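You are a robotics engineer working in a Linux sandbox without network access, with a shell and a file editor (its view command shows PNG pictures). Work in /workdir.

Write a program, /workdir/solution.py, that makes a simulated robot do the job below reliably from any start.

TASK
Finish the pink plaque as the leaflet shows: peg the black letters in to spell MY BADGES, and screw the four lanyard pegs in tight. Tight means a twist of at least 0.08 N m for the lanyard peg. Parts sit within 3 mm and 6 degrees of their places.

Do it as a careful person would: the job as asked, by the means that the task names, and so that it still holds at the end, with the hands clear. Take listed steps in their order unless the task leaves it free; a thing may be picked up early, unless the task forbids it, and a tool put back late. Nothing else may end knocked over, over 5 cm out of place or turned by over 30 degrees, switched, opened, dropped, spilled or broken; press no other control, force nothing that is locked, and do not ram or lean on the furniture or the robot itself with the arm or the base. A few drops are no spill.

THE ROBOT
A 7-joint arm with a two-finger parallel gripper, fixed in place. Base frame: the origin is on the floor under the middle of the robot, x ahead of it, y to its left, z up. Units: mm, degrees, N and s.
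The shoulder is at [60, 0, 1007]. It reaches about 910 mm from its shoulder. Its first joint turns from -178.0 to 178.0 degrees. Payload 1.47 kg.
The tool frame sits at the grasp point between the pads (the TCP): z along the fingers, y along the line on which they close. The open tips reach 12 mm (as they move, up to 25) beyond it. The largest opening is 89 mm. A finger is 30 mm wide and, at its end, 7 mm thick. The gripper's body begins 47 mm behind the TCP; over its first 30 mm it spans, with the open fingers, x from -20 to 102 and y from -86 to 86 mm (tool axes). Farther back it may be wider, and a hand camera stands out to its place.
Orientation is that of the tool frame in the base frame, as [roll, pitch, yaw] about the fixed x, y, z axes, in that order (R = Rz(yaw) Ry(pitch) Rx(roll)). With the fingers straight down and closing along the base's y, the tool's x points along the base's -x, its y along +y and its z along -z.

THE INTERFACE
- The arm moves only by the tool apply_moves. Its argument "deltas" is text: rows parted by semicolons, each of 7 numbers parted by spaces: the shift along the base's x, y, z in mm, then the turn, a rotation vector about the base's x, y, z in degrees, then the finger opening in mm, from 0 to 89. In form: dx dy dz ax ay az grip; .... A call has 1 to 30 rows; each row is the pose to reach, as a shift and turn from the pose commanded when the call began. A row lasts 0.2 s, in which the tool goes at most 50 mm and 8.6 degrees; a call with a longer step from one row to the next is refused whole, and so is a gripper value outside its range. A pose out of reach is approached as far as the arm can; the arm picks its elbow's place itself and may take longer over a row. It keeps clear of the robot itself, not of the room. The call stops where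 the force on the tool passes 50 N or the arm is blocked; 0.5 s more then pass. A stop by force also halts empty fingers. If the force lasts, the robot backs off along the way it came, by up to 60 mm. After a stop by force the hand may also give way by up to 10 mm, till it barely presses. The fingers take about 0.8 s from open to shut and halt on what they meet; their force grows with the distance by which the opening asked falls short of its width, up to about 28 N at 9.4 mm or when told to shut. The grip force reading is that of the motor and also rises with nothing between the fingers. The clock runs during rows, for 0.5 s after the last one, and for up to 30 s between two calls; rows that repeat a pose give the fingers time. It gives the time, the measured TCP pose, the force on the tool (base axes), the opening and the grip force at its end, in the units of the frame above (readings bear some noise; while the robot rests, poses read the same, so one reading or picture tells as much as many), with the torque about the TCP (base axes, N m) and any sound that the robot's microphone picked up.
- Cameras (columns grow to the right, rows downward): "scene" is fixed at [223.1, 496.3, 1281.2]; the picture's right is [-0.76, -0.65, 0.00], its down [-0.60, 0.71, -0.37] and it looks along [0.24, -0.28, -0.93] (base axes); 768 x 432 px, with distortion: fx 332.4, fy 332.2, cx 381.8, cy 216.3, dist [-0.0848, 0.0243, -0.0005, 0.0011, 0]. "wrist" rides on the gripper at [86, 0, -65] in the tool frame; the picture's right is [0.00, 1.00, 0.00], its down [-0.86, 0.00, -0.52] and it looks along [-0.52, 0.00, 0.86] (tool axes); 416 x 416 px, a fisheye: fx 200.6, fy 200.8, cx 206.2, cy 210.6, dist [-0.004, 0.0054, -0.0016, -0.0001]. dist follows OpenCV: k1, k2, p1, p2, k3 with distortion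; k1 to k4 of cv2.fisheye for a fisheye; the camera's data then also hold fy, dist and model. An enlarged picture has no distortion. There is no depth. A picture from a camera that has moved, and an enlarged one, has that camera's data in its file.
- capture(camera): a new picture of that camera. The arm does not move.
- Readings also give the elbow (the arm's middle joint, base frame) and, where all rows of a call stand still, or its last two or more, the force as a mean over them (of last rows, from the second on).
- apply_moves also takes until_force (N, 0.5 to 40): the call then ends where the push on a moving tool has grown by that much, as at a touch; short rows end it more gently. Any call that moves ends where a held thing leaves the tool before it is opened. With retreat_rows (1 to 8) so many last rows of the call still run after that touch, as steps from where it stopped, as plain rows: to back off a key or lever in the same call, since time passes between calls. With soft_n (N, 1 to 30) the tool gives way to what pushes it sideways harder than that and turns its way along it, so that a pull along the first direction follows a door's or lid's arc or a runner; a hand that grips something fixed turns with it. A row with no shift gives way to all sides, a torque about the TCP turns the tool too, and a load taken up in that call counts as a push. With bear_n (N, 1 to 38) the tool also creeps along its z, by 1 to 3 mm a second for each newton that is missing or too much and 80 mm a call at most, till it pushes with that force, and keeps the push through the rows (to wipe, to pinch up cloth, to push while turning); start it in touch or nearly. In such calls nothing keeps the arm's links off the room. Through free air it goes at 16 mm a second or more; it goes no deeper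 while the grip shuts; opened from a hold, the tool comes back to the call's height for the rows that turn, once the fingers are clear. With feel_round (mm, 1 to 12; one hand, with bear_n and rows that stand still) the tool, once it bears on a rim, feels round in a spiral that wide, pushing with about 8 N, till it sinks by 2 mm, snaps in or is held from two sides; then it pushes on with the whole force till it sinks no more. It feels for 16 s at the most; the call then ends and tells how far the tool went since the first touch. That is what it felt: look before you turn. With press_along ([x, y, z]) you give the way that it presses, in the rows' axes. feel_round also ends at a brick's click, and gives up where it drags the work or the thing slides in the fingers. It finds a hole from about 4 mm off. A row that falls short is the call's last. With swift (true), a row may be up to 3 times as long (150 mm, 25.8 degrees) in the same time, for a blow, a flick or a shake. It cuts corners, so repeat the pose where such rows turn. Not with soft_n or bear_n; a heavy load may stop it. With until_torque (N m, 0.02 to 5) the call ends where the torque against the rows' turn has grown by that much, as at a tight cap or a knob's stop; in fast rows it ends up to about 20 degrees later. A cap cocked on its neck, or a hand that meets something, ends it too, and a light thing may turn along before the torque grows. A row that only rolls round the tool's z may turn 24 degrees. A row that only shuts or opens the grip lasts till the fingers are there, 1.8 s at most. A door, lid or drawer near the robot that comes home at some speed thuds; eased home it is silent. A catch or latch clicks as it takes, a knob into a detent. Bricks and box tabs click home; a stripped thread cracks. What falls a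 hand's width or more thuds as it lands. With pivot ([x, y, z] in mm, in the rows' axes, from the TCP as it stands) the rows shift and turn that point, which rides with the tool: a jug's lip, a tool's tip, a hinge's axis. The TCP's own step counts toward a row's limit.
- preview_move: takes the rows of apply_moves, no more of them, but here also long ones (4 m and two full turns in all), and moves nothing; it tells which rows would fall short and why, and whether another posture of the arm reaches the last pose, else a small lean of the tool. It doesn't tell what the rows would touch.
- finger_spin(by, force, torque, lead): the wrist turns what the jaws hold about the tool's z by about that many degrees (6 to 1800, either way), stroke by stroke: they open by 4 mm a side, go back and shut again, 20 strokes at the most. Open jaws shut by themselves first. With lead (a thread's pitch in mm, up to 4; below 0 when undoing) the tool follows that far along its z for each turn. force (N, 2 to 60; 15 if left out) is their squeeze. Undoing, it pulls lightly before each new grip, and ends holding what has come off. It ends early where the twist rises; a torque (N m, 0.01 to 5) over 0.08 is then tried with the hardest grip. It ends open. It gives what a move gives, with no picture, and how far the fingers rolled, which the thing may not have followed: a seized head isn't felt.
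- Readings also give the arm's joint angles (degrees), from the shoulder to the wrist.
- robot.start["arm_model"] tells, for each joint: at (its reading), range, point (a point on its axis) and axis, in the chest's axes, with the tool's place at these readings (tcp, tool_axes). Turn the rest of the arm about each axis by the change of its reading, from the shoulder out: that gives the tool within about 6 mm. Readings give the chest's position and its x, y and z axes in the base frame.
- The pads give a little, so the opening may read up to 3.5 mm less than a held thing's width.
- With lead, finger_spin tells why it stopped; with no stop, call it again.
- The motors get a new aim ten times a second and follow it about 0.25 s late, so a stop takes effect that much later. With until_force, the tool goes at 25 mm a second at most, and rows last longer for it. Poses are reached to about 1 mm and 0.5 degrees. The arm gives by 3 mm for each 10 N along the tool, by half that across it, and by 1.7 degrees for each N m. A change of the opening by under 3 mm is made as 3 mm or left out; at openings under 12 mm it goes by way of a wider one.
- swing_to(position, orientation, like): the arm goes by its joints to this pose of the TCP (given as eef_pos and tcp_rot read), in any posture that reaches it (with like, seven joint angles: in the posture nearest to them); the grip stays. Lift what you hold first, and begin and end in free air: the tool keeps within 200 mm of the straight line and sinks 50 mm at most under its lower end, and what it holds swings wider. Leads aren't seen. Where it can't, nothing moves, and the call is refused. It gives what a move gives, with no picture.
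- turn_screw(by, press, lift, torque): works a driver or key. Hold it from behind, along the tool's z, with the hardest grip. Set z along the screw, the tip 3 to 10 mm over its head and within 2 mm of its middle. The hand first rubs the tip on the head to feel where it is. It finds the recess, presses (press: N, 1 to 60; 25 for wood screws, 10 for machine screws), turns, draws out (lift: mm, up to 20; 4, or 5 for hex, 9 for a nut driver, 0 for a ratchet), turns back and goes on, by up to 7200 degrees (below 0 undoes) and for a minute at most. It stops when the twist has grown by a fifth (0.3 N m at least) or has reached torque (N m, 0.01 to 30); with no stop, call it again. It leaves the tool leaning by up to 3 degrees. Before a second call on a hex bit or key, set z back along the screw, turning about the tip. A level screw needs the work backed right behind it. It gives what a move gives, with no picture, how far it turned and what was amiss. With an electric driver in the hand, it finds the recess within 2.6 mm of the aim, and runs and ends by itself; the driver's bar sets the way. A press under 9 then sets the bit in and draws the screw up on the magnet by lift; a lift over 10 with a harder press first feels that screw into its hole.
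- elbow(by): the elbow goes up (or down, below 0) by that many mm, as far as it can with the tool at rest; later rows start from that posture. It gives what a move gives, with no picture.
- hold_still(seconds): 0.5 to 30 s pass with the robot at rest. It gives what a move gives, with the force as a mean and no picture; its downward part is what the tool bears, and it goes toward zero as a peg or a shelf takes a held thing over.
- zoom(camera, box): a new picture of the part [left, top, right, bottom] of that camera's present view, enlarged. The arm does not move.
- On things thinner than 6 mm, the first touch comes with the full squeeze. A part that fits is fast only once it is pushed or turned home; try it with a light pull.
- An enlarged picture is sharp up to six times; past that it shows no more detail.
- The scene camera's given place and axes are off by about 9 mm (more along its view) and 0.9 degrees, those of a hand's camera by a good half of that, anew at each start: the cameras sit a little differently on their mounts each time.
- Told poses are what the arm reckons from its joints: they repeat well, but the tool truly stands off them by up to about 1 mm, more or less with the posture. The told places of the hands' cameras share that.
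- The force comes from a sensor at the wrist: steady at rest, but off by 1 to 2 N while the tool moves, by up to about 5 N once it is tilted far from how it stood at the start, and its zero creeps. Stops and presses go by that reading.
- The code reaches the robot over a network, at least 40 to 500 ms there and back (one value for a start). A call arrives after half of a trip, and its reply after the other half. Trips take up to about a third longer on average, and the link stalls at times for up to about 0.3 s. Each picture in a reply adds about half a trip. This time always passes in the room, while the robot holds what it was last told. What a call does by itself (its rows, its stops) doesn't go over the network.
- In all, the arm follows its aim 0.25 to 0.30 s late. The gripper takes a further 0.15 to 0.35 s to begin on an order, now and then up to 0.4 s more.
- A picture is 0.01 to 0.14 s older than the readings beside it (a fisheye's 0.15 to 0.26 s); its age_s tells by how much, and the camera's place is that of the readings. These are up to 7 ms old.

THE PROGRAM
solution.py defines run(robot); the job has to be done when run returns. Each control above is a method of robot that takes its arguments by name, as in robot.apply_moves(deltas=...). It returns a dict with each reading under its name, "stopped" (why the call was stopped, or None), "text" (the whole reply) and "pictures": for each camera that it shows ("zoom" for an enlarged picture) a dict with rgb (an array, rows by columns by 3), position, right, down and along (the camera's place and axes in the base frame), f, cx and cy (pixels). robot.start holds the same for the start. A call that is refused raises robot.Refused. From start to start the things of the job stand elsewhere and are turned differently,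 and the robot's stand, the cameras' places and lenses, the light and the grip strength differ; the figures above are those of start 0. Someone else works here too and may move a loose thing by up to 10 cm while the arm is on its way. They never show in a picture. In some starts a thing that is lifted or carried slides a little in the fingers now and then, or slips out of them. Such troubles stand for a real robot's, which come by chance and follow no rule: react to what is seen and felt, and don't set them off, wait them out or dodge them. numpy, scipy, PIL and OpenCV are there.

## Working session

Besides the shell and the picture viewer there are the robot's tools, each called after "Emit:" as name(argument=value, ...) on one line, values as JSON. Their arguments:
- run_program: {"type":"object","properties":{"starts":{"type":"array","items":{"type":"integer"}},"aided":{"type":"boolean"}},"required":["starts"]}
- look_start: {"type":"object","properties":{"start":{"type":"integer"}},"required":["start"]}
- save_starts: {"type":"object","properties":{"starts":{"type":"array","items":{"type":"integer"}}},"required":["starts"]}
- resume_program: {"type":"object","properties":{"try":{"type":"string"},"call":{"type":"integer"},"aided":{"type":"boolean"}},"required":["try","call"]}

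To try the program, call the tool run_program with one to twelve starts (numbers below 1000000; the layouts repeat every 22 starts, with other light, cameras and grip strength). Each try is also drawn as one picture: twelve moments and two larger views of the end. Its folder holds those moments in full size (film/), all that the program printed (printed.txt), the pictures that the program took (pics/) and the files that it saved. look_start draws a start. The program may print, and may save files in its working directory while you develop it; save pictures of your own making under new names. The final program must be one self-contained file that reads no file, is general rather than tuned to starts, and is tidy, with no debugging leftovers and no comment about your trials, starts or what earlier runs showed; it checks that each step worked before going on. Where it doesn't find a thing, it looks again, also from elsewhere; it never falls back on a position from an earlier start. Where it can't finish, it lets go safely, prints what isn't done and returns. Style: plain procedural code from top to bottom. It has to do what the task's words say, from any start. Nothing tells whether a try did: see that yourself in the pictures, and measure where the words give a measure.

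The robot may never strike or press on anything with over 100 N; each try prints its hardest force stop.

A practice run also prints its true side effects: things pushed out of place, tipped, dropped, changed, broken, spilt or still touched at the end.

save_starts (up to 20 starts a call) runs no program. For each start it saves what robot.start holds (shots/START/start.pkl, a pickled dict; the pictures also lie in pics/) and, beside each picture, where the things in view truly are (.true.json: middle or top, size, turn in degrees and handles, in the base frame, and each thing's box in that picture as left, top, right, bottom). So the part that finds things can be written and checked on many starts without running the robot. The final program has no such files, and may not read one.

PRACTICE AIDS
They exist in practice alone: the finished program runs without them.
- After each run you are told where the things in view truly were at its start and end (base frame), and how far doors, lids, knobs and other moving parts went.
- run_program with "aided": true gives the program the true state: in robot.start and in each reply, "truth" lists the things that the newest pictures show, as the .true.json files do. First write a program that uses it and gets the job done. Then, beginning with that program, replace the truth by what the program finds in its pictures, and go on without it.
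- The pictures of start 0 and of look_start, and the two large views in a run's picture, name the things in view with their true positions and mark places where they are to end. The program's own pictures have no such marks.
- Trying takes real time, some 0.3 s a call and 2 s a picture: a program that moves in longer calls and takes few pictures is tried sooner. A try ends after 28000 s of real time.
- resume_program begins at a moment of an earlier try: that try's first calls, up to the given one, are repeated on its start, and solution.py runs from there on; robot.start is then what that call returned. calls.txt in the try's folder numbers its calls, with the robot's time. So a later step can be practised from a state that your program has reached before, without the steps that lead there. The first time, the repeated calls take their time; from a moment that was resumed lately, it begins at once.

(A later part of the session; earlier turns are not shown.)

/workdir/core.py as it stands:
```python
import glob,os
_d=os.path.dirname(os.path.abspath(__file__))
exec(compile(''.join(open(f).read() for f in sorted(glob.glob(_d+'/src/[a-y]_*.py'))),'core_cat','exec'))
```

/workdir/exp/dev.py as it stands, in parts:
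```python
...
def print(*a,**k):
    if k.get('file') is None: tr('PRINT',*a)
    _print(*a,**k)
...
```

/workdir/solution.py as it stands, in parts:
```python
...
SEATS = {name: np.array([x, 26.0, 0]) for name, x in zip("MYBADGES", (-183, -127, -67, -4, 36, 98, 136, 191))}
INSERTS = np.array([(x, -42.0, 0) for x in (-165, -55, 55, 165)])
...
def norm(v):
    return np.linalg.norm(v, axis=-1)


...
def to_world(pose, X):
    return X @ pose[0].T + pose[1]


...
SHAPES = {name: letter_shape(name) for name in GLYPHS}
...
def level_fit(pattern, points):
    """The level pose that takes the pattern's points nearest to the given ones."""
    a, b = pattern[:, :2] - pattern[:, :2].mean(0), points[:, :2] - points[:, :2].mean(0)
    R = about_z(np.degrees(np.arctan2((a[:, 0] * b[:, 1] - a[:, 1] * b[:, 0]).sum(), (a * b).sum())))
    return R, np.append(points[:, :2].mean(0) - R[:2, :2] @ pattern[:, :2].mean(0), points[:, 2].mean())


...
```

Emit:
run_program(starts=[1012,1014,1015,1017,1018,1019,1021,1025,1026,1028,1030,1031], aided=false)

```text
start 1012: the program ran to its end; ended at 1677 s after 808 calls; force stops 0; side effects: none; picture: runs/029_start1012/film.png
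truly, at the start (base frame, mm): pink badge plaque middle [587.0, 401.0, 750.0], turned -46.0 degrees; thick letter m middle [422.0, 363.0, 758.0], turned -51.0 degrees; thick letter y middle [440.0, 261.0, 752.0], turned 162.0 degrees; thick letter b middle [308.0, 590.0, 747.0], turned -47.0 degrees; thick letter a middle [844.0, 203.0, 749.0], turned 117.0 degrees; thick letter d middle [576.0, 209.0, 758.0], turned -38.0 degrees; thick letter g middle [266.0, 437.0, 753.0], turned -135.0 degrees; thick letter e middle [364.0, 315.0, 750.0], turned -9.0 degrees; thick letter s middle [371.0, 414.0, 758.0], turned -31.0 degrees; lanyard peg middle [642.0, 50.0, 751.0], turned -96.0 degrees; lanyard peg middle [576.0, 77.0, 751.0], turned -117.0 degrees; lanyard peg middle [705.0, -13.0, 751.0], turned -111.0 degrees; lanyard peg middle [752.0, 17.0, 751.0], turned -132.0 degrees; drying strip middle [447.0, 337.0, 748.0], turned -45.0 degrees; drying block middle [709.0, 76.0, 748.0], turned -45.0 degrees
truly, at the end (base frame, mm): pink badge plaque middle [585.0, 401.0, 750.0], turned -46.0 degrees; thick letter m middle [477.0, 551.0, 761.0], turned -46.0 degrees; thick letter y middle [516.0, 510.0, 761.0], turned -46.0 degrees; thick letter b middle [566.0, 459.0, 761.0], turned -46.0 degrees; thick letter a middle [601.0, 421.0, 761.0], turned -46.0 degrees; thick letter d middle [637.0, 384.0, 761.0], turned -46.0 degrees; thick letter g middle [672.0, 349.0, 761.0], turned -46.0 degrees; thick letter e middle [706.0, 314.0, 761.0], turned -46.0 degrees; thick letter s middle [737.0, 281.0, 761.0], turned -46.0 degrees; lanyard peg middle [593.0, 332.0, 776.0], turned -80.0 degrees; lanyard peg middle [441.0, 490.0, 776.0], turned -169.0 degrees; lanyard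 peg middle [517.0, 411.0, 776.0], turned -157.0 degrees; lanyard peg middle [670.0, 253.0, 776.0], turned -46.0 degrees; drying strip middle [447.0, 337.0, 748.0], turned -45.0 degrees; plaque leaflet middle [807.0, 520.0, 873.0], turned -55.0 degrees
truly, parts that move: red gift box right front ear turns from 90 (shut) to 0 (open) degrees: -0 at the start, -0 to -0 on the way, -0 at the end; red gift box right inner wall turns from 90 (shut) to 0 (open) degrees: 0 at the start, 0 to 0 on the way, 0 at the end; red gift box right wall top turns from 90 (shut) to 0 (open) degrees: 0 at the start, 0 to 0 on the way, 0 at the end
All letters are in and all pegs are tight.

start 1014: the program ran to its end; ended at 2165 s after 808 calls; force stops 0; side effects: none; picture: runs/029_start1014/film.png
truly, at the start (base frame, mm): pink badge plaque middle [538.0, 353.0, 750.0], turned 138.0 degrees; thick letter m middle [351.0, 292.0, 758.0], turned -51.0 degrees; thick letter y middle [455.0, 189.0, 758.0], turned -55.0 degrees; thick letter b middle [240.0, 575.0, 747.0], turned 68.0 degrees; thick letter a middle [558.0, 86.0, 758.0], turned -58.0 degrees; thick letter d middle [505.0, 138.0, 758.0], turned -38.0 degrees; thick letter g middle [137.0, 496.0, 750.0], turned -154.0 degrees; thick letter e middle [355.0, 191.0, 750.0], turned -58.0 degrees; thick letter s middle [238.0, 302.0, 750.0], turned 13.0 degrees; lanyard peg middle [410.0, 119.0, 751.0], turned -157.0 degrees; lanyard peg middle [699.0, 51.0, 751.0], turned -107.0 degrees; lanyard peg middle [805.0, 149.0, 751.0], turned -45.0 degrees; lanyard peg middle [521.0, 28.0, 751.0], turned -84.0 degrees; drying strip middle [377.0, 267.0, 748.0], turned -45.0 degrees; plaque leaflet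 middle [695.0, 539.0, 873.0], turned -55.0 degrees; drying block middle [639.0, 5.0, 748.0], turned -45.0 degrees
truly, at the end (base frame, mm): pink badge plaque middle [533.0, 353.0, 750.0], turned 138.0 degrees; thick letter m middle [654.0, 212.0, 761.0], turned 138.0 degrees; thick letter y middle [611.0, 249.0, 761.0], turned 139.0 degrees; thick letter b middle [558.0, 296.0, 761.0], turned 138.0 degrees; thick letter a middle [520.0, 331.0, 761.0], turned 139.0 degrees; thick letter d middle [480.0, 365.0, 761.0], turned 138.0 degrees; thick letter g middle [443.0, 398.0, 761.0], turned 139.0 degrees; thick letter e middle [406.0, 430.0, 761.0], turned 138.0 degrees; thick letter s middle [373.0, 460.0, 761.0], turned 139.0 degrees; lanyard peg middle [685.0, 275.0, 776.0], turned 116.0 degrees; lanyard peg middle [438.0, 493.0, 776.0], turned 115.0 degrees; lanyard peg middle [603.0, 348.0, 776.0], turned 108.0 degrees; lanyard peg middle [520.0, 420.0, 776.0], turned 103.0 degrees; drying strip middle [377.0, 267.0, 748.0], turned -45.0 degrees; plaque leaflet middle [695.0, 539.0, 873.0], turned -55.0 degrees; drying block middle [639.0, 5.0, 748.0], turned -45.0 degrees
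truly, parts that move: red gift box right front ear turns from 90 (shut) to 0 (open) degrees: -0 at the start, -0 to -0 on the way, -0 at the end; red gift box right inner wall turns from 90 (shut) to 0 (open) degrees: 0 at the start, 0 to 0 on the way, 0 at the end; red gift box right wall top turns from 90 (shut) to 0 (open) degrees: 0 at the start, 0 to 0 on the way, 0 at the end
Setback in seat_part: it slipped out of the fingers.
All letters are in and all pegs are tight.

start 1015: the program ran to its end; ended at 1575 s after 750 calls; force stops 0; side effects: none; picture: runs/029_start1015/film.png
truly, at the start (base frame, mm): pink badge plaque middle [617.0, 358.0, 750.0], turned -44.0 degrees; thick letter m middle [353.0, 261.0, 750.0], turned -65.0 degrees; thick letter y middle [457.0, 154.0, 749.0], turned -5.0 degrees; thick letter b middle [334.0, 405.0, 758.0], turned -56.0 degrees; thick letter a middle [650.0, 99.0, 758.0], turned -57.0 degrees; thick letter d middle [815.0, 102.0, 748.0], turned -144.0 degrees; thick letter g middle [153.0, 524.0, 750.0], turned -111.0 degrees; thick letter e middle [491.0, 252.0, 758.0], turned -33.0 degrees; thick letter s middle [412.0, 606.0, 750.0], turned -84.0 degrees; lanyard peg middle [624.0, 5.0, 751.0], turned -95.0 degrees; lanyard peg middle [558.0, 53.0, 751.0], turned 43.0 degrees; lanyard peg middle [722.0, -14.0, 772.0], turned -45.0 degrees; lanyard peg middle [757.0, 21.0, 772.0], turned -45.0 degrees; drying strip middle [466.0, 277.0, 748.0], turned -44.0 degrees; drying block middle [722.0, 21.0, 748.0], turned -45.0 degrees
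truly, at the end (base frame, mm): pink badge plaque middle [613.0, 355.0, 750.0], turned -44.0 degrees; thick letter m middle [501.0, 501.0, 761.0], turned -44.0 degrees; thick letter y middle [541.0, 462.0, 761.0], turned -44.0 degrees; thick letter b middle [592.0, 412.0, 761.0], turned -44.0 degrees; thick letter a middle [629.0, 376.0, 761.0], turned -44.0 degrees; thick letter d middle [666.0, 339.0, 761.0], turned -44.0 degrees; thick letter g middle [701.0, 305.0, 761.0], turned -44.0 degrees; thick letter e middle [736.0, 271.0, 761.0], turned -44.0 degrees; thick letter s middle [768.0, 240.0, 761.0], turned -45.0 degrees; lanyard peg middle [623.0, 286.0, 776.0], turned -73.0 degrees; lanyard peg middle [702.0, 209.0, 776.0], turned -80.0 degrees; lanyard peg middle [466.0, 440.0, 776.0], turned -89.0 degrees; lanyard peg middle [544.0, 363.0, 776.0], turned 2.0 degrees; drying strip middle [466.0, 277.0, 748.0], turned -44.0 degrees; plaque leaflet middle [747.0, 520.0, 873.0], turned -46.0 degrees; drying block middle [722.0, 21.0, 748.0], turned -45.0 degrees
truly, parts that move: red gift box right inner wall turns from 90 (shut) to 0 (open) degrees: 0 at the start, 0 to 0 on the way, 0 at the end; red gift box right front ear turns from 90 (shut) to 0 (open) degrees: -0 at the start, -0 to -0 on the way, -0 at the end; red gift box right wall top turns from 90 (shut) to 0 (open) degrees: 0 at the start, 0 to 0 on the way, 0 at the end
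All letters are in and all pegs are tight.

start 1017: the program ran to its end; ended at 1500 s after 712 calls; force stops 0; side effects: none; picture: runs/029_start1017/film.png
truly, at the start (base frame, mm): pink badge plaque middle [549.0, 420.0, 750.0], turned -45.0 degrees; thick letter m middle [387.0, 328.0, 758.0], turned -51.0 degrees; thick letter y middle [490.0, 224.0, 758.0], turned -55.0 degrees; thick letter b middle [222.0, 408.0, 753.0], turned 116.0 degrees; thick letter a middle [593.0, 121.0, 758.0], turned -58.0 degrees; thick letter d middle [550.0, 48.0, 748.0], turned -78.0 degrees; thick letter g middle [282.0, 628.0, 750.0], turned 79.0 degrees; thick letter e middle [437.0, 277.0, 758.0], turned -34.0 degrees; thick letter s middle [313.0, 284.0, 750.0], turned -150.0 degrees; lanyard peg middle [639.0, 41.0, 772.0], turned -45.0 degrees; lanyard peg middle [726.0, 134.0, 751.0], turned 77.0 degrees; lanyard peg middle [801.0, 144.0, 751.0], turned 4.0 degrees; lanyard peg middle [594.0, 1.0, 751.0], turned 58.0 degrees; little name plaque middle [217.0, 677.0, 749.0], turned 39.0 degrees; drying strip middle [412.0, 302.0, 748.0], turned -45.0 degrees; red gift box right inner wall middle [75.0, 709.0, 741.0], turned to 0.0 degrees (shut 90.0, open 0.0)
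truly, at the end (base frame, mm): pink badge plaque middle [548.0, 418.0, 750.0], turned -45.0 degrees; thick letter m middle [437.0, 567.0, 761.0], turned -45.0 degrees; thick letter y middle [477.0, 526.0, 761.0], turned -46.0 degrees; thick letter b middle [527.0, 475.0, 761.0], turned -45.0 degrees; thick letter a middle [564.0, 439.0, 761.0], turned -45.0 degrees; thick letter d middle [600.0, 402.0, 761.0], turned -45.0 degrees; thick letter g middle [635.0, 367.0, 761.0], turned -45.0 degrees; thick letter e middle [669.0, 332.0, 761.0], turned -45.0 degrees; thick letter s middle [701.0, 301.0, 761.0], turned -45.0 degrees; lanyard peg middle [402.0, 505.0, 776.0], turned 164.0 degrees; lanyard peg middle [634.0, 271.0, 776.0], turned -106.0 degrees; lanyard peg middle [557.0, 349.0, 776.0], turned -9.0 degrees; lanyard peg middle [479.0, 427.0, 776.0], turned -3.0 degrees; drying strip middle [412.0, 302.0, 748.0], turned -45.0 degrees; plaque leaflet middle [720.0, 596.0, 873.0], turned -47.0 degrees
truly, parts that move: red gift box right inner wall turns from 90 (shut) to 0 (open) degrees: 0 at the start, 0 to 0 on the way, 0 at the end; red gift box right wall top turns from 90 (shut) to 0 (open) degrees: 0 at the start, 0 to 0 on the way, 0 at the end; red gift box right front ear turns from 90 (shut) to 0 (open) degrees: -0 at the start, -0 to -0 on the way, -0 at the end; red gift box right back ear turns from 90 (shut) to 0 (open) degrees: 0 at the start, 0 to 0 on the way, 0 at the end; red gift box right lid wing turns from 90 (shut) to 0 (open) degrees: 0 at the start, 0 to 0 on the way, 0 at the end
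Setback in seat_part: it is not where it was.
All letters are in and all pegs are tight.

start 1018: the program ran to its end; ended at 1767 s after 890 calls; force stops 0; side effects: none; picture: runs/029_start1018/film.png
truly, at the start (base frame, mm): pink badge plaque middle [517.0, 344.0, 750.0], turned -49.0 degrees; thick letter m middle [351.0, 292.0, 758.0], turned -51.0 degrees; thick letter y middle [455.0, 189.0, 758.0], turned -55.0 degrees; thick letter b middle [208.0, 547.0, 747.0], turned -151.0 degrees; thick letter a middle [558.0, 86.0, 758.0], turned -58.0 degrees; thick letter d middle [505.0, 138.0, 758.0], turned -38.0 degrees; thick letter g middle [108.0, 523.0, 750.0], turned 13.0 degrees; thick letter e middle [273.0, 268.0, 750.0], turned 72.0 degrees; thick letter s middle [216.0, 356.0, 751.0], turned 37.0 degrees; lanyard peg middle [807.0, 163.0, 751.0], turned -18.0 degrees; lanyard peg middle [390.0, 132.0, 751.0], turned -101.0 degrees; lanyard peg middle [708.0, 91.0, 751.0], turned 78.0 degrees; lanyard peg middle [530.0, 19.0, 751.0], turned 64.0 degrees; drying strip middle [377.0, 267.0, 748.0], turned -45.0 degrees
truly, at the end (base frame, mm): pink badge plaque middle [515.0, 341.0, 750.0], turned -49.0 degrees; thick letter m middle [413.0, 496.0, 761.0], turned -49.0 degrees; thick letter y middle [450.0, 454.0, 761.0], turned -49.0 degrees; thick letter b middle [498.0, 400.0, 761.0], turned -49.0 degrees; thick letter a middle [531.0, 361.0, 761.0], turned -48.0 degrees; thick letter d middle [566.0, 322.0, 761.0], turned -48.0 degrees; thick letter g middle [598.0, 285.0, 761.0], turned -49.0 degrees; thick letter e middle [631.0, 249.0, 761.0], turned -49.0 degrees; thick letter s middle [661.0, 215.0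, 761.0], turned -48.0 degrees; lanyard peg middle [374.0, 437.0, 776.0], turned 138.0 degrees; lanyard peg middle [447.0, 355.0, 776.0], turned -34.0 degrees; lanyard peg middle [520.0, 272.0, 776.0], turned -28.0 degrees; lanyard peg middle [593.0, 190.0, 776.0], turned 119.0 degrees; drying strip middle [377.0, 267.0, 748.0], turned -45.0 degrees; plaque leaflet middle [724.0, 512.0, 873.0], turned -38.0 degrees
truly, parts that move: red gift box right inner wall turns from 90 (shut) to 0 (open) degrees: 0 at the start, 0 to 0 on the way, 0 at the end; red gift box right wall top turns from 90 (shut) to 0 (open) degrees: 0 at the start, 0 to 0 on the way, 0 at the end; red gift box right front ear turns from 90 (shut) to 0 (open) degrees: -0 at the start, -0 to -0 on the way, -0 at the end
Setback in seat_part: it slipped out of the fingers.
Setback in seat_part: it is not where it was.
Setback in seat_part: no grasp was found.
All letters are in and all pegs are tight.

start 1019: the program ran to its end; ended at 1468 s after 735 calls; force stops 0; side effects: none; picture: runs/029_start1019/film.png
truly, at the start (base frame, mm): pink badge plaque middle [557.0, 329.0, 750.0], turned -46.0 degrees; thick letter m middle [387.0, 257.0, 758.0], turned -51.0 degrees; thick letter y middle [467.0, 71.0, 749.0], turned -65.0 degrees; thick letter b middle [381.0, 165.0, 747.0], turned 36.0 degrees; thick letter a middle [593.0, 50.0, 758.0], turned -58.0 degrees; thick letter d middle [540.0, 103.0, 758.0], turned -38.0 degrees; thick letter g middle [169.0, 482.0, 750.0], turned 83.0 degrees; thick letter e middle [352.0, 359.0, 753.0], turned -151.0 degrees; thick letter s middle [257.0, 275.0, 750.0], turned 118.0 degrees; lanyard peg middle [504.0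, 23.0, 751.0], turned -175.0 degrees; lanyard peg middle [577.0, -50.0, 751.0], turned 180.0 degrees; lanyard peg middle [765.0, 77.0, 751.0], turned -117.0 degrees; lanyard peg middle [539.0, -10.0, 751.0], turned -175.0 degrees; drying strip middle [412.0, 231.0, 748.0], turned -45.0 degrees
truly, at the end (base frame, mm): pink badge plaque middle [554.0, 328.0, 750.0], turned -46.0 degrees; thick letter m middle [445.0, 476.0, 761.0], turned -45.0 degrees; thick letter y middle [484.0, 436.0, 761.0], turned -45.0 degrees; thick letter b middle [534.0, 386.0, 761.0], turned -46.0 degrees; thick letter a middle [570.0, 348.0, 761.0], turned -45.0 degrees; thick letter d middle [607.0, 312.0, 761.0], turned -46.0 degrees; thick letter g middle [642.0, 276.0, 761.0], turned -46.0 degrees; thick letter e middle [676.0, 241.0, 761.0], turned -46.0 degrees; thick letter s middle [707.0, 209.0, 761.0], turned -46.0 degrees; lanyard peg middle [563.0, 259.0, 776.0], turned -117.0 degrees; lanyard peg middle [409.0, 416.0, 776.0], turned 148.0 degrees; lanyard peg middle [640.0, 180.0, 776.0], turned 114.0 degrees; lanyard peg middle [486.0, 337.0, 776.0], turned -13.0 degrees; drying strip middle [412.0, 231.0, 748.0], turned -45.0 degrees; plaque leaflet middle [697.0, 504.0, 873.0], turned -40.0 degrees
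truly, parts that move: red gift box right inner wall turns from 90 (shut) to 0 (open) degrees: 0 at the start, 0 to 0 on the way, 0 at the end; red gift box right wall top turns from 90 (shut) to 0 (open) degrees: 0 at the start, 0 to 0 on the way, 0 at the end; red gift box right front ear turns from 90 (shut) to 0 (open) degrees: -0 at the start, -0 to -0 on the way, -0 at the end; red gift box right back ear turns from 90 (shut) to 0 (open) degrees: 0 at the start, 0 to 0 on the way, 0 at the end
All letters are in and all pegs are tight.

start 1021: the program ran to its end; ended at 1392 s after 698 calls; force stops 0; side effects: none; picture: runs/029_start1021/film.png
truly, at the start (base frame, mm): pink badge plaque middle [505.0, 274.0, 750.0], turned -46.0 degrees; thick letter m middle [351.0, 221.0, 758.0], turned -51.0 degrees; thick letter y middle [455.0, 118.0, 758.0], turned -55.0 degrees; thick letter b middle [127.0, 442.0, 747.0], turned -86.0 degrees; thick letter a middle [558.0, 15.0, 758.0], turned -58.0 degrees; thick letter d middle [505.0, 67.0, 758.0], turned -38.0 degrees; thick letter g middle [315.0, 571.0, 750.0], turned 101.0 degrees; thick letter e middle [393.0, 75.0, 750.0], turned 23.0 degrees; thick letter s middle [306.0, 170.0, 750.0], turned 52.0 degrees; lanyard peg middle [786.0, 78.0, 751.0], turned -97.0 degrees; lanyard peg middle [633.0, -132.0, 751.0], turned -51.0 degrees; lanyard peg middle [542.0, -98.0, 751.0], turned -168.0 degrees; lanyard peg middle [467.0, -11.0, 751.0], turned -68.0 degrees; drying strip middle [377.0, 196.0, 748.0], turned -45.0 degrees; drying block middle [648.0, -56.0, 748.0], turned -43.0 degrees
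truly, at the end (base frame, mm): pink badge plaque middle [502.0, 272.0, 750.0], turned -46.0 degrees; thick letter m middle [394.0, 423.0, 761.0], turned -46.0 degrees; thick letter y middle [433.0, 382.0, 761.0], turned -46.0 degrees; thick letter b middle [482.0, 330.0, 761.0], turned -47.0 degrees; thick letter a middle [517.0, 293.0, 761.0], turned -46.0 degrees; thick letter d middle [554.0, 255.0, 761.0], turned -46.0 degrees; thick letter g middle [588.0, 219.0, 761.0], turned -46.0 degrees; thick letter e middle [622.0, 184.0, 761.0], turned -46.0 degrees; thick letter s middle [652.0, 152.0, 761.0], turned -46.0 degrees; lanyard peg middle [433.0, 283.0, 776.0], turned -2.0 degrees; lanyard peg middle [509.0, 203.0, 776.0], turned 38.0 degrees; lanyard peg middle [357.0, 363.0, 776.0], turned -8.0 degrees; lanyard peg middle [585.0, 124.0, 776.0], turned -41.0 degrees; drying strip middle [377.0, 196.0, 748.0], turned -45.0 degrees; plaque leaflet middle [643.0, 491.0, 873.0], turned -29.0 degrees
truly, parts that move: red gift box right front ear turns from 90 (shut) to 0 (open) degrees: -0 at the start, -0 to -0 on the way, -0 at the end; red gift box right inner wall turns from 90 (shut) to 0 (open) degrees: 0 at the start, 0 to 0 on the way, 0 at the end; red gift box right wall top turns from 90 (shut) to 0 (open) degrees: 0 at the start, 0 to 0 on the way, 0 at the end
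All letters are in and all pegs are tight.

start 1025: the program ran to its end; ended at 1706 s after 832 calls; force stops 0; side effects: none; picture: runs/029_start1025/film.png
truly, at the start (base frame, mm): pink badge plaque middle [410.0, 465.0, 750.0], turned -41.0 degrees; thick letter m middle [316.0, 328.0, 758.0], turned -51.0 degrees; thick letter y middle [455.0, 57.0, 748.0], turned -140.0 degrees; thick letter b middle [212.0, 432.0, 758.0], turned -57.0 degrees; thick letter a middle [522.0, 121.0, 758.0], turned -58.0 degrees; thick letter d middle [702.0, 260.0, 748.0], turned 31.0 degrees; thick letter g middle [84.0, 580.0, 750.0], turned -106.0 degrees; thick letter e middle [366.0, 277.0, 758.0], turned -34.0 degrees; thick letter s middle [236.0, 322.0, 750.0], turned -135.0 degrees; lanyard peg middle [626.0, 127.0, 751.0], turned 136.0 degrees; lanyard peg middle [590.0, 169.0, 751.0], turned 137.0 degrees; lanyard peg middle [642.0, -35.0, 750.0], turned -51.0 degrees; lanyard peg middle [689.0, 95.0, 751.0], turned 58.0 degrees; drying strip middle [341.0, 302.0, 748.0], turned -45.0 degrees; little name plaque middle [146.0, 677.0, 749.0], turned 39.0 degrees
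truly, at the end (base frame, mm): pink badge plaque middle [410.0, 461.0, 750.0], turned -41.0 degrees; thick letter m middle [288.0, 600.0, 761.0], turned -41.0 degrees; thick letter y middle [331.0, 563.0, 761.0], turned -41.0 degrees; thick letter b middle [385.0, 517.0, 761.0], turned -41.0 degrees; thick letter a middle [423.0, 483.0, 761.0], turned -41.0 degrees; thick letter d middle [463.0, 449.0, 761.0], turned -41.0 degrees; thick letter g middle [501.0, 417.0, 761.0], turned -41.0 degrees; thick letter e middle [537.0, 385.0, 761.0], turned -40.0 degrees; thick letter s middle [572.0, 355.0, 761.0], turned -41.0 degrees; lanyard peg middle [257.0, 536.0, 776.0], turned 169.0 degrees; lanyard peg middle [507.0, 321.0, 776.0], turned -70.0 degrees; lanyard peg middle [424.0, 393.0, 776.0], turned -58.0 degrees; lanyard peg middle [341.0, 465.0, 776.0], turned -44.0 degrees; drying strip middle [341.0, 302.0, 748.0], turned -45.0 degrees; little name plaque middle [146.0, 677.0, 749.0], turned 39.0 degrees
truly, parts that move: red gift box right inner wall turns from 90 (shut) to 0 (open) degrees: 0 at the start, 0 to 0 on the way, 0 at the end; red gift box right wall top turns from 90 (shut) to 0 (open) degrees: 0 at the start, 0 to 0 on the way, 0 at the end; red gift box right front ear turns from 90 (shut) to 0 (open) degrees: -0 at the start, -0 to -0 on the way, -0 at the end; red gift box right outer wall turns from 90 (shut) to 0 (open) degrees: 0 at the start, 0 to 0 on the way, 0 at the end
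Setback in seat_part: it slipped out of the fingers.
All letters are in and all pegs are tight.

start 1026: the program ran to its end; ended at 1375 s after 680 calls; force stops 0; side effects: none; picture: runs/029_start1026/film.png
truly, at the start (base frame, mm): pink badge plaque middle [449.0, 526.0, 750.0], turned -44.0 degrees; thick letter m middle [245.0, 469.0, 758.0], turned -51.0 degrees; thick letter y middle [349.0, 238.0, 749.0], turned -93.0 degrees; thick letter b middle [288.0, 318.0, 747.0], turned -141.0 degrees; thick letter a middle [452.0, 262.0, 758.0], turned -58.0 degrees; thick letter d middle [187.0, 423.0, 748.0], turned 2.0 degrees; thick letter g middle [17.0, 683.0, 750.0], turned 95.0 degrees; thick letter e middle [296.0, 418.0, 758.0], turned -34.0 degrees; thick letter s middle [216.0, 811.0, 750.0], turned -34.0 degrees; lanyard peg middle [684.0, 281.0, 751.0], turned -158.0 degrees; lanyard peg middle [567.0, 236.0, 751.0], turned 27.0 degrees; lanyard peg middle [526.0, 78.0, 751.0], turned -55.0 degrees; lanyard peg middle [634.0, 259.0, 751.0], turned 78.0 degrees; drying strip middle [271.0, 443.0, 748.0], turned -45.0 degrees; drying block middle [532.0, 182.0, 748.0], turned -45.0 degrees
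truly, at the end (base frame, mm): pink badge plaque middle [444.0, 524.0, 750.0], turned -44.0 degrees; thick letter m middle [331.0, 670.0, 761.0], turned -44.0 degrees; thick letter y middle [371.0, 631.0, 761.0], turned -44.0 degrees; thick letter b middle [422.0, 581.0, 761.0], turned -44.0 degrees; thick letter a middle [459.0, 545.0, 761.0], turned -45.0 degrees; thick letter d middle [497.0, 509.0, 761.0], turned -45.0 degrees; thick letter g middle [532.0, 474.0, 761.0], turned -45.0 degrees; thick letter e middle [567.0, 440.0, 761.0], turned -44.0 degrees; thick letter s middle [599.0, 409.0, 761.0], turned -44.0 degrees; lanyard peg middle [454.0, 455.0, 776.0], turned -25.0 degrees; lanyard peg middle [533.0, 379.0, 776.0], turned -8.0 degrees; lanyard peg middle [375.0, 532.0, 776.0], turned 155.0 degrees; lanyard peg middle [296.0, 609.0, 776.0], turned 161.0 degrees; drying strip middle [271.0, 443.0, 748.0], turned -45.0 degrees; plaque leaflet middle [636.0, 635.0, 873.0], turned -46.0 degrees; drying block middle [532.0, 182.0, 748.0], turned -45.0 degrees
truly, parts that move: red gift box right inner wall turns from 90 (shut) to 0 (open) degrees: 0 at the start, 0 to 0 on the way, 0 at the end; red gift box right front ear turns from 90 (shut) to 0 (open) degrees: -0 at the start, -0 to -0 on the way, -0 at the end; red gift box right wall top turns from 90 (shut) to 0 (open) degrees: 0 at the start, 0 to 0 on the way, 0 at the end
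All letters are in and all pegs are tight.

start 1028: the program ran to its end; ended at 1678 s after 807 calls; force stops 0; side effects: none; picture: runs/029_start1028/film.png
truly, at the start (base frame, mm): pink badge plaque middle [529.0, 418.0, 750.0], turned -43.0 degrees; thick letter m middle [351.0, 363.0, 758.0], turned -51.0 degrees; thick letter y middle [365.0, 236.0, 749.0], turned 144.0 degrees; thick letter b middle [95.0, 577.0, 747.0], turned 87.0 degrees; thick letter a middle [558.0, 156.0, 758.0], turned -58.0 degrees; thick letter d middle [447.0, 189.0, 753.0], turned -47.0 degrees; thick letter g middle [314.0, 647.0, 750.0], turned -67.0 degrees; thick letter e middle [402.0, 312.0, 758.0], turned -34.0 degrees; thick letter s middle [300.0, 414.0, 758.0], turned -31.0 degrees; lanyard peg middle [724.0, 66.0, 751.0], turned -40.0 degrees; lanyard peg middle [517.0, 95.0, 751.0], turned 72.0 degrees; lanyard peg middle [738.0, 160.0, 751.0], turned -77.0 degrees; lanyard peg middle [638.0, 14.0, 751.0], turned 26.0 degrees; little name plaque middle [182.0, 712.0, 749.0], turned 39.0 degrees; red gift box right inner wall middle [40.0, 745.0, 741.0], turned to 0.0 degrees (shut 90.0, open 0.0); red gift box right front ear middle [-56.0, 729.0, 741.0], turned to -0.0 degrees (shut 90.0, open 0.0)
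truly, at the end (base frame, mm): pink badge plaque middle [525.0, 416.0, 750.0], turned -44.0 degrees; thick letter m middle [411.0, 561.0, 761.0], turned -43.0 degrees; thick letter y middle [451.0, 523.0, 761.0], turned -43.0 degrees; thick letter b middle [503.0, 473.0, 761.0], turned -44.0 degrees; thick letter a middle [540.0, 438.0, 761.0], turned -44.0 degrees; thick letter d middle [578.0, 401.0, 761.0], turned -44.0 degrees; thick letter g middle [614.0, 368.0, 761.0], turned -44.0 degrees; thick letter e middle [649.0, 334.0, 761.0], turned -44.0 degrees; thick letter s middle [681.0, 302.0, 761.0], turned -44.0 degrees; lanyard peg middle [616.0, 272.0, 776.0], turned -73.0 degrees; lanyard peg middle [456.0, 424.0, 776.0], turned -13.0 degrees; lanyard peg middle [377.0, 500.0, 776.0], turned -27.0 degrees; lanyard peg middle [536.0, 348.0, 776.0], turned -32.0 degrees; drying strip middle [377.0, 337.0, 748.0], turned -45.0 degrees; plaque leaflet middle [593.0, 640.0, 873.0], turned -46.0 degrees
truly, parts that move: red gift box right inner wall turns from 90 (shut) to 0 (open) degrees: 0 at the start, 0 to 0 on the way, 0 at the end; red gift box right front ear turns from 90 (shut) to 0 (open) degrees: -0 at the start, -0 to -0 on the way, -0 at the end; red gift box right wall top turns from 90 (shut) to 0 (open) degrees: 0 at the start, 0 to 0 on the way, 0 at the end
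Setback in seat_part: it is not where it was.
All letters are in and all pegs are tight.

start 1030: the program ran to its end; ended at 1603 s after 728 calls; force stops 0; side effects: none; picture: runs/029_start1030/film.png
truly, at the start (base frame, mm): pink badge plaque middle [403.0, 388.0, 750.0], turned -47.0 degrees; thick letter m middle [201.0, 261.0, 750.0], turned 35.0 degrees; thick letter y middle [354.0, 226.0, 758.0], turned -54.0 degrees; thick letter b middle [173.0, 603.0, 747.0], turned -140.0 degrees; thick letter a middle [428.0, 53.0, 749.0], turned 58.0 degrees; thick letter d middle [357.0, 115.0, 748.0], turned -41.0 degrees; thick letter g middle [105.0, 397.0, 752.0], turned 115.0 degrees; thick letter e middle [261.0, 199.0, 750.0], turned -147.0 degrees; thick letter s middle [198.0, 378.0, 758.0], turned -30.0 degrees; lanyard peg middle [568.0, -37.0, 751.0], turned 71.0 degrees; lanyard peg middle [492.0, -49.0, 751.0], turned -65.0 degrees; lanyard peg middle [691.0, 101.0, 751.0], turned -48.0 degrees; lanyard peg middle [721.0, 196.0, 751.0], turned -58.0 degrees; drying block middle [541.0, 58.0, 748.0], turned -43.0 degrees; drying strip middle [276.0, 302.0, 748.0], turned -44.0 degrees
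truly, at the end (base frame, mm): pink badge plaque middle [401.0, 386.0, 750.0], turned -46.0 degrees; thick letter m middle [293.0, 536.0, 761.0], turned -46.0 degrees; thick letter y middle [332.0, 496.0, 761.0], turned -46.0 degrees; thick letter b middle [381.0, 444.0, 761.0], turned -46.0 degrees; thick letter a middle [417.0, 407.0, 761.0], turned -46.0 degrees; thick letter d middle [454.0, 369.0, 761.0], turned -46.0 degrees; thick letter g middle [488.0, 334.0, 761.0], turned -46.0 degrees; thick letter e middle [521.0, 298.0, 761.0], turned -46.0 degrees; thick letter s middle [552.0, 266.0, 761.0], turned -46.0 degrees; lanyard peg middle [333.0, 397.0, 776.0], turned 166.0 degrees; lanyard peg middle [257.0, 476.0, 776.0], turned 130.0 degrees; lanyard peg middle [409.0, 317.0, 776.0], turned 0.0 degrees; lanyard peg middle [485.0, 238.0, 776.0], turned 92.0 degrees; drying strip middle [276.0, 302.0, 748.0], turned -44.0 degrees; plaque leaflet middle [594.0, 548.0, 873.0], turned -49.0 degrees
truly, parts that move: red gift box right inner wall turns from 90 (shut) to 0 (open) degrees: 0 at the start, 0 to 0 on the way, 0 at the end; red gift box right wall top turns from 90 (shut) to 0 (open) degrees: 0 at the start, 0 to 0 on the way, 0 at the end; red gift box right outer wall turns from 90 (shut) to 0 (open) degrees: 0 at the start, 0 to 0 on the way, 0 at the end; red gift box right back ear turns from 90 (shut) to 0 (open) degrees: 0 at the start, 0 to 0 on the way, 0 at the end
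All letters are in and all pegs are tight.

start 1031: the program ran to its end; ended at 1761 s after 727 calls; force stops 0; side effects: none; picture: runs/029_start1031/film.png
truly, at the start (base frame, mm): pink badge plaque middle [397.0, 449.0, 750.0], turned -46.0 degrees; thick letter m middle [198.0, 350.0, 750.0], turned 147.0 degrees; thick letter y middle [301.0, 235.0, 749.0], turned 127.0 degrees; thick letter b middle [118.0, 528.0, 758.0], turned -56.0 degrees; thick letter a middle [432.0, 220.0, 758.0], turned -57.0 degrees; thick letter d middle [378.0, 273.0, 758.0], turned -37.0 degrees; thick letter g middle [22.0, 601.0, 753.0], turned -124.0 degrees; thick letter e middle [251.0, 295.0, 750.0], turned -120.0 degrees; thick letter s middle [87.0, 457.0, 750.0], turned 129.0 degrees; lanyard peg middle [734.0, 280.0, 751.0], turned 56.0 degrees; lanyard peg middle [438.0, 79.0, 751.0], turned -167.0 degrees; lanyard peg middle [553.0, 18.0, 750.0], turned -48.0 degrees; lanyard peg middle [377.0, 167.0, 751.0], turned -116.0 degrees; drying strip middle [249.0, 400.0, 748.0], turned -44.0 degrees; drying block middle [532.0, 111.0, 748.0], turned -45.0 degrees
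truly, at the end (base frame, mm): pink badge plaque middle [396.0, 447.0, 750.0], turned -46.0 degrees; thick letter m middle [287.0, 596.0, 761.0], turned -46.0 degrees; thick letter y middle [326.0, 556.0, 761.0], turned -46.0 degrees; thick letter b middle [376.0, 505.0, 761.0], turned -46.0 degrees; thick letter a middle [412.0, 468.0, 761.0], turned -46.0 degrees; thick letter d middle [449.0, 431.0, 761.0], turned -46.0 degrees; thick letter g middle [483.0, 395.0, 761.0], turned -46.0 degrees; thick letter e middle [517.0, 360.0, 761.0], turned -46.0 degrees; thick letter s middle [548.0, 328.0, 761.0], turned -46.0 degrees; lanyard peg middle [481.0, 299.0, 776.0], turned -76.0 degrees; lanyard peg middle [251.0, 535.0, 776.0], turned -177.0 degrees; lanyard peg middle [404.0, 378.0, 776.0], turned -49.0 degrees; lanyard peg middle [328.0, 457.0, 776.0], turned 154.0 degrees; drying strip middle [249.0, 400.0, 748.0], turned -44.0 degrees; plaque leaflet middle [525.0, 667.0, 873.0], turned -39.0 degrees
truly, parts that move: red gift box right inner wall turns from 90 (shut) to 0 (open) degrees: 0 at the start, 0 to 0 on the way, 0 at the end; red gift box right wall top turns from 90 (shut) to 0 (open) degrees: 0 at the start, 0 to 0 on the way, 0 at the end; red gift box right front ear turns from 90 (shut) to 0 (open) degrees: -0 at the start, -0 to -0 on the way, -0 at the end
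Setback in seat_part: no grasp was found.
All letters are in and all pegs are tight.
```

```bash
cd /workdir && ls runs/029_start1031 runs/029_start1031/film; cmp solution.py runs/029_start1031/solution.py && echo same; cat > v29.py <<'E'
import numpy as np
from core import SEATS,SHAPES,INSERTS,level_fit,to_world
from scipy.spatial import cKDTree
D={1012:("477 551 516 510 566 459 601 421 637 384 672 349 706 314 737 281","593 332 441 490 517 411 670 253"),
1014:("654 212 611 249 558 296 520 331 480 365 443 398 406 430 373 460","685 275 438 493 603 348 520 420"),
1015:("501 501 541 462 592 412 629 376 666 339 701 305 736 271 768 240","623 286 702 209 466 440 544 363"),
1017:("437 567 477 526 527 475 564 439 600 402 635 367 669 332 701 301","402 505 634 271 557 349 479 427"),
1018:("413 496 450 454 498 400 531 361 566 322 598 285 631 249 661 215","374 437 447 355 520 272 593 190"),
1019:("445 476 484 436 534 386 570 348 607 312 642 276 676 241 707 209","563 259 409 416 640 180 486 337"),
1021:("394 423 433 382 482 330 517 293 554 255 588 219 622 184 652 152","433 283 509 203 357 363 585 124"),
1025:("288 600 331 563 385 517 423 483 463 449 501 417 537 385 572 355","257 536 507 321 424 393 341 465"),
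1026:("331 670 371 631 422 581 459 545 497 509 532 474 567 440 599 409","454 455 533 379 375 532 296 609"),
1028:("411 561 451 523 503 473 540 438 578 401 614 368 649 334 681 302","616 272 456 424 377 500 536 348"),
1030:("293 536 332 496 381 444 417 407 454 369 488 334 521 298 552 266","333 397 257 476 409 317 485 238"),
1031:("287 596 326 556 376 505 412 468 449 431 483 395 517 360 548 328","481 299 251 535 404 378 328 457")}
P=np.array([SEATS[n]+SHAPES[n].middle*[1,1,0] for n in "MYBADGES"])
for s,(a,b) in D.items():
    L,G=(np.c_[np.array(x.split(),float).reshape(-1,2),np.zeros(len(x.split())//2)] for x in (a,b))
    pose=level_fit(P,L)
    print(s,np.linalg.norm(to_world(pose,P)-L,axis=1).max().round(1),cKDTree(to_world(pose,INSERTS)).query(G)[0].max().round(1))
E
python3 v29.py
```

```text
runs/029_start1031:
calls.txt
film
film.png
pics
printed.txt
solution.py

runs/029_start1031/film:
00_0s.png
01_47s.png
02_82s.png
03_132s.png
04_243s.png
05_375s.png
06_517s.png
07_717s.png
08_882s.png
09_1178s.png
10_1413s.png
11_1761s.png
same
1012 0.8 0.6
1014 0.8 0.5
1015 0.6 0.7
1017 0.8 0.6
1018 0.6 0.9
1019 1.0 0.5
1021 0.6 0.5
1025 0.8 0.8
1026 0.5 0.5
1028 0.7 0.8
1030 0.7 0.5
1031 0.7 0.8
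```

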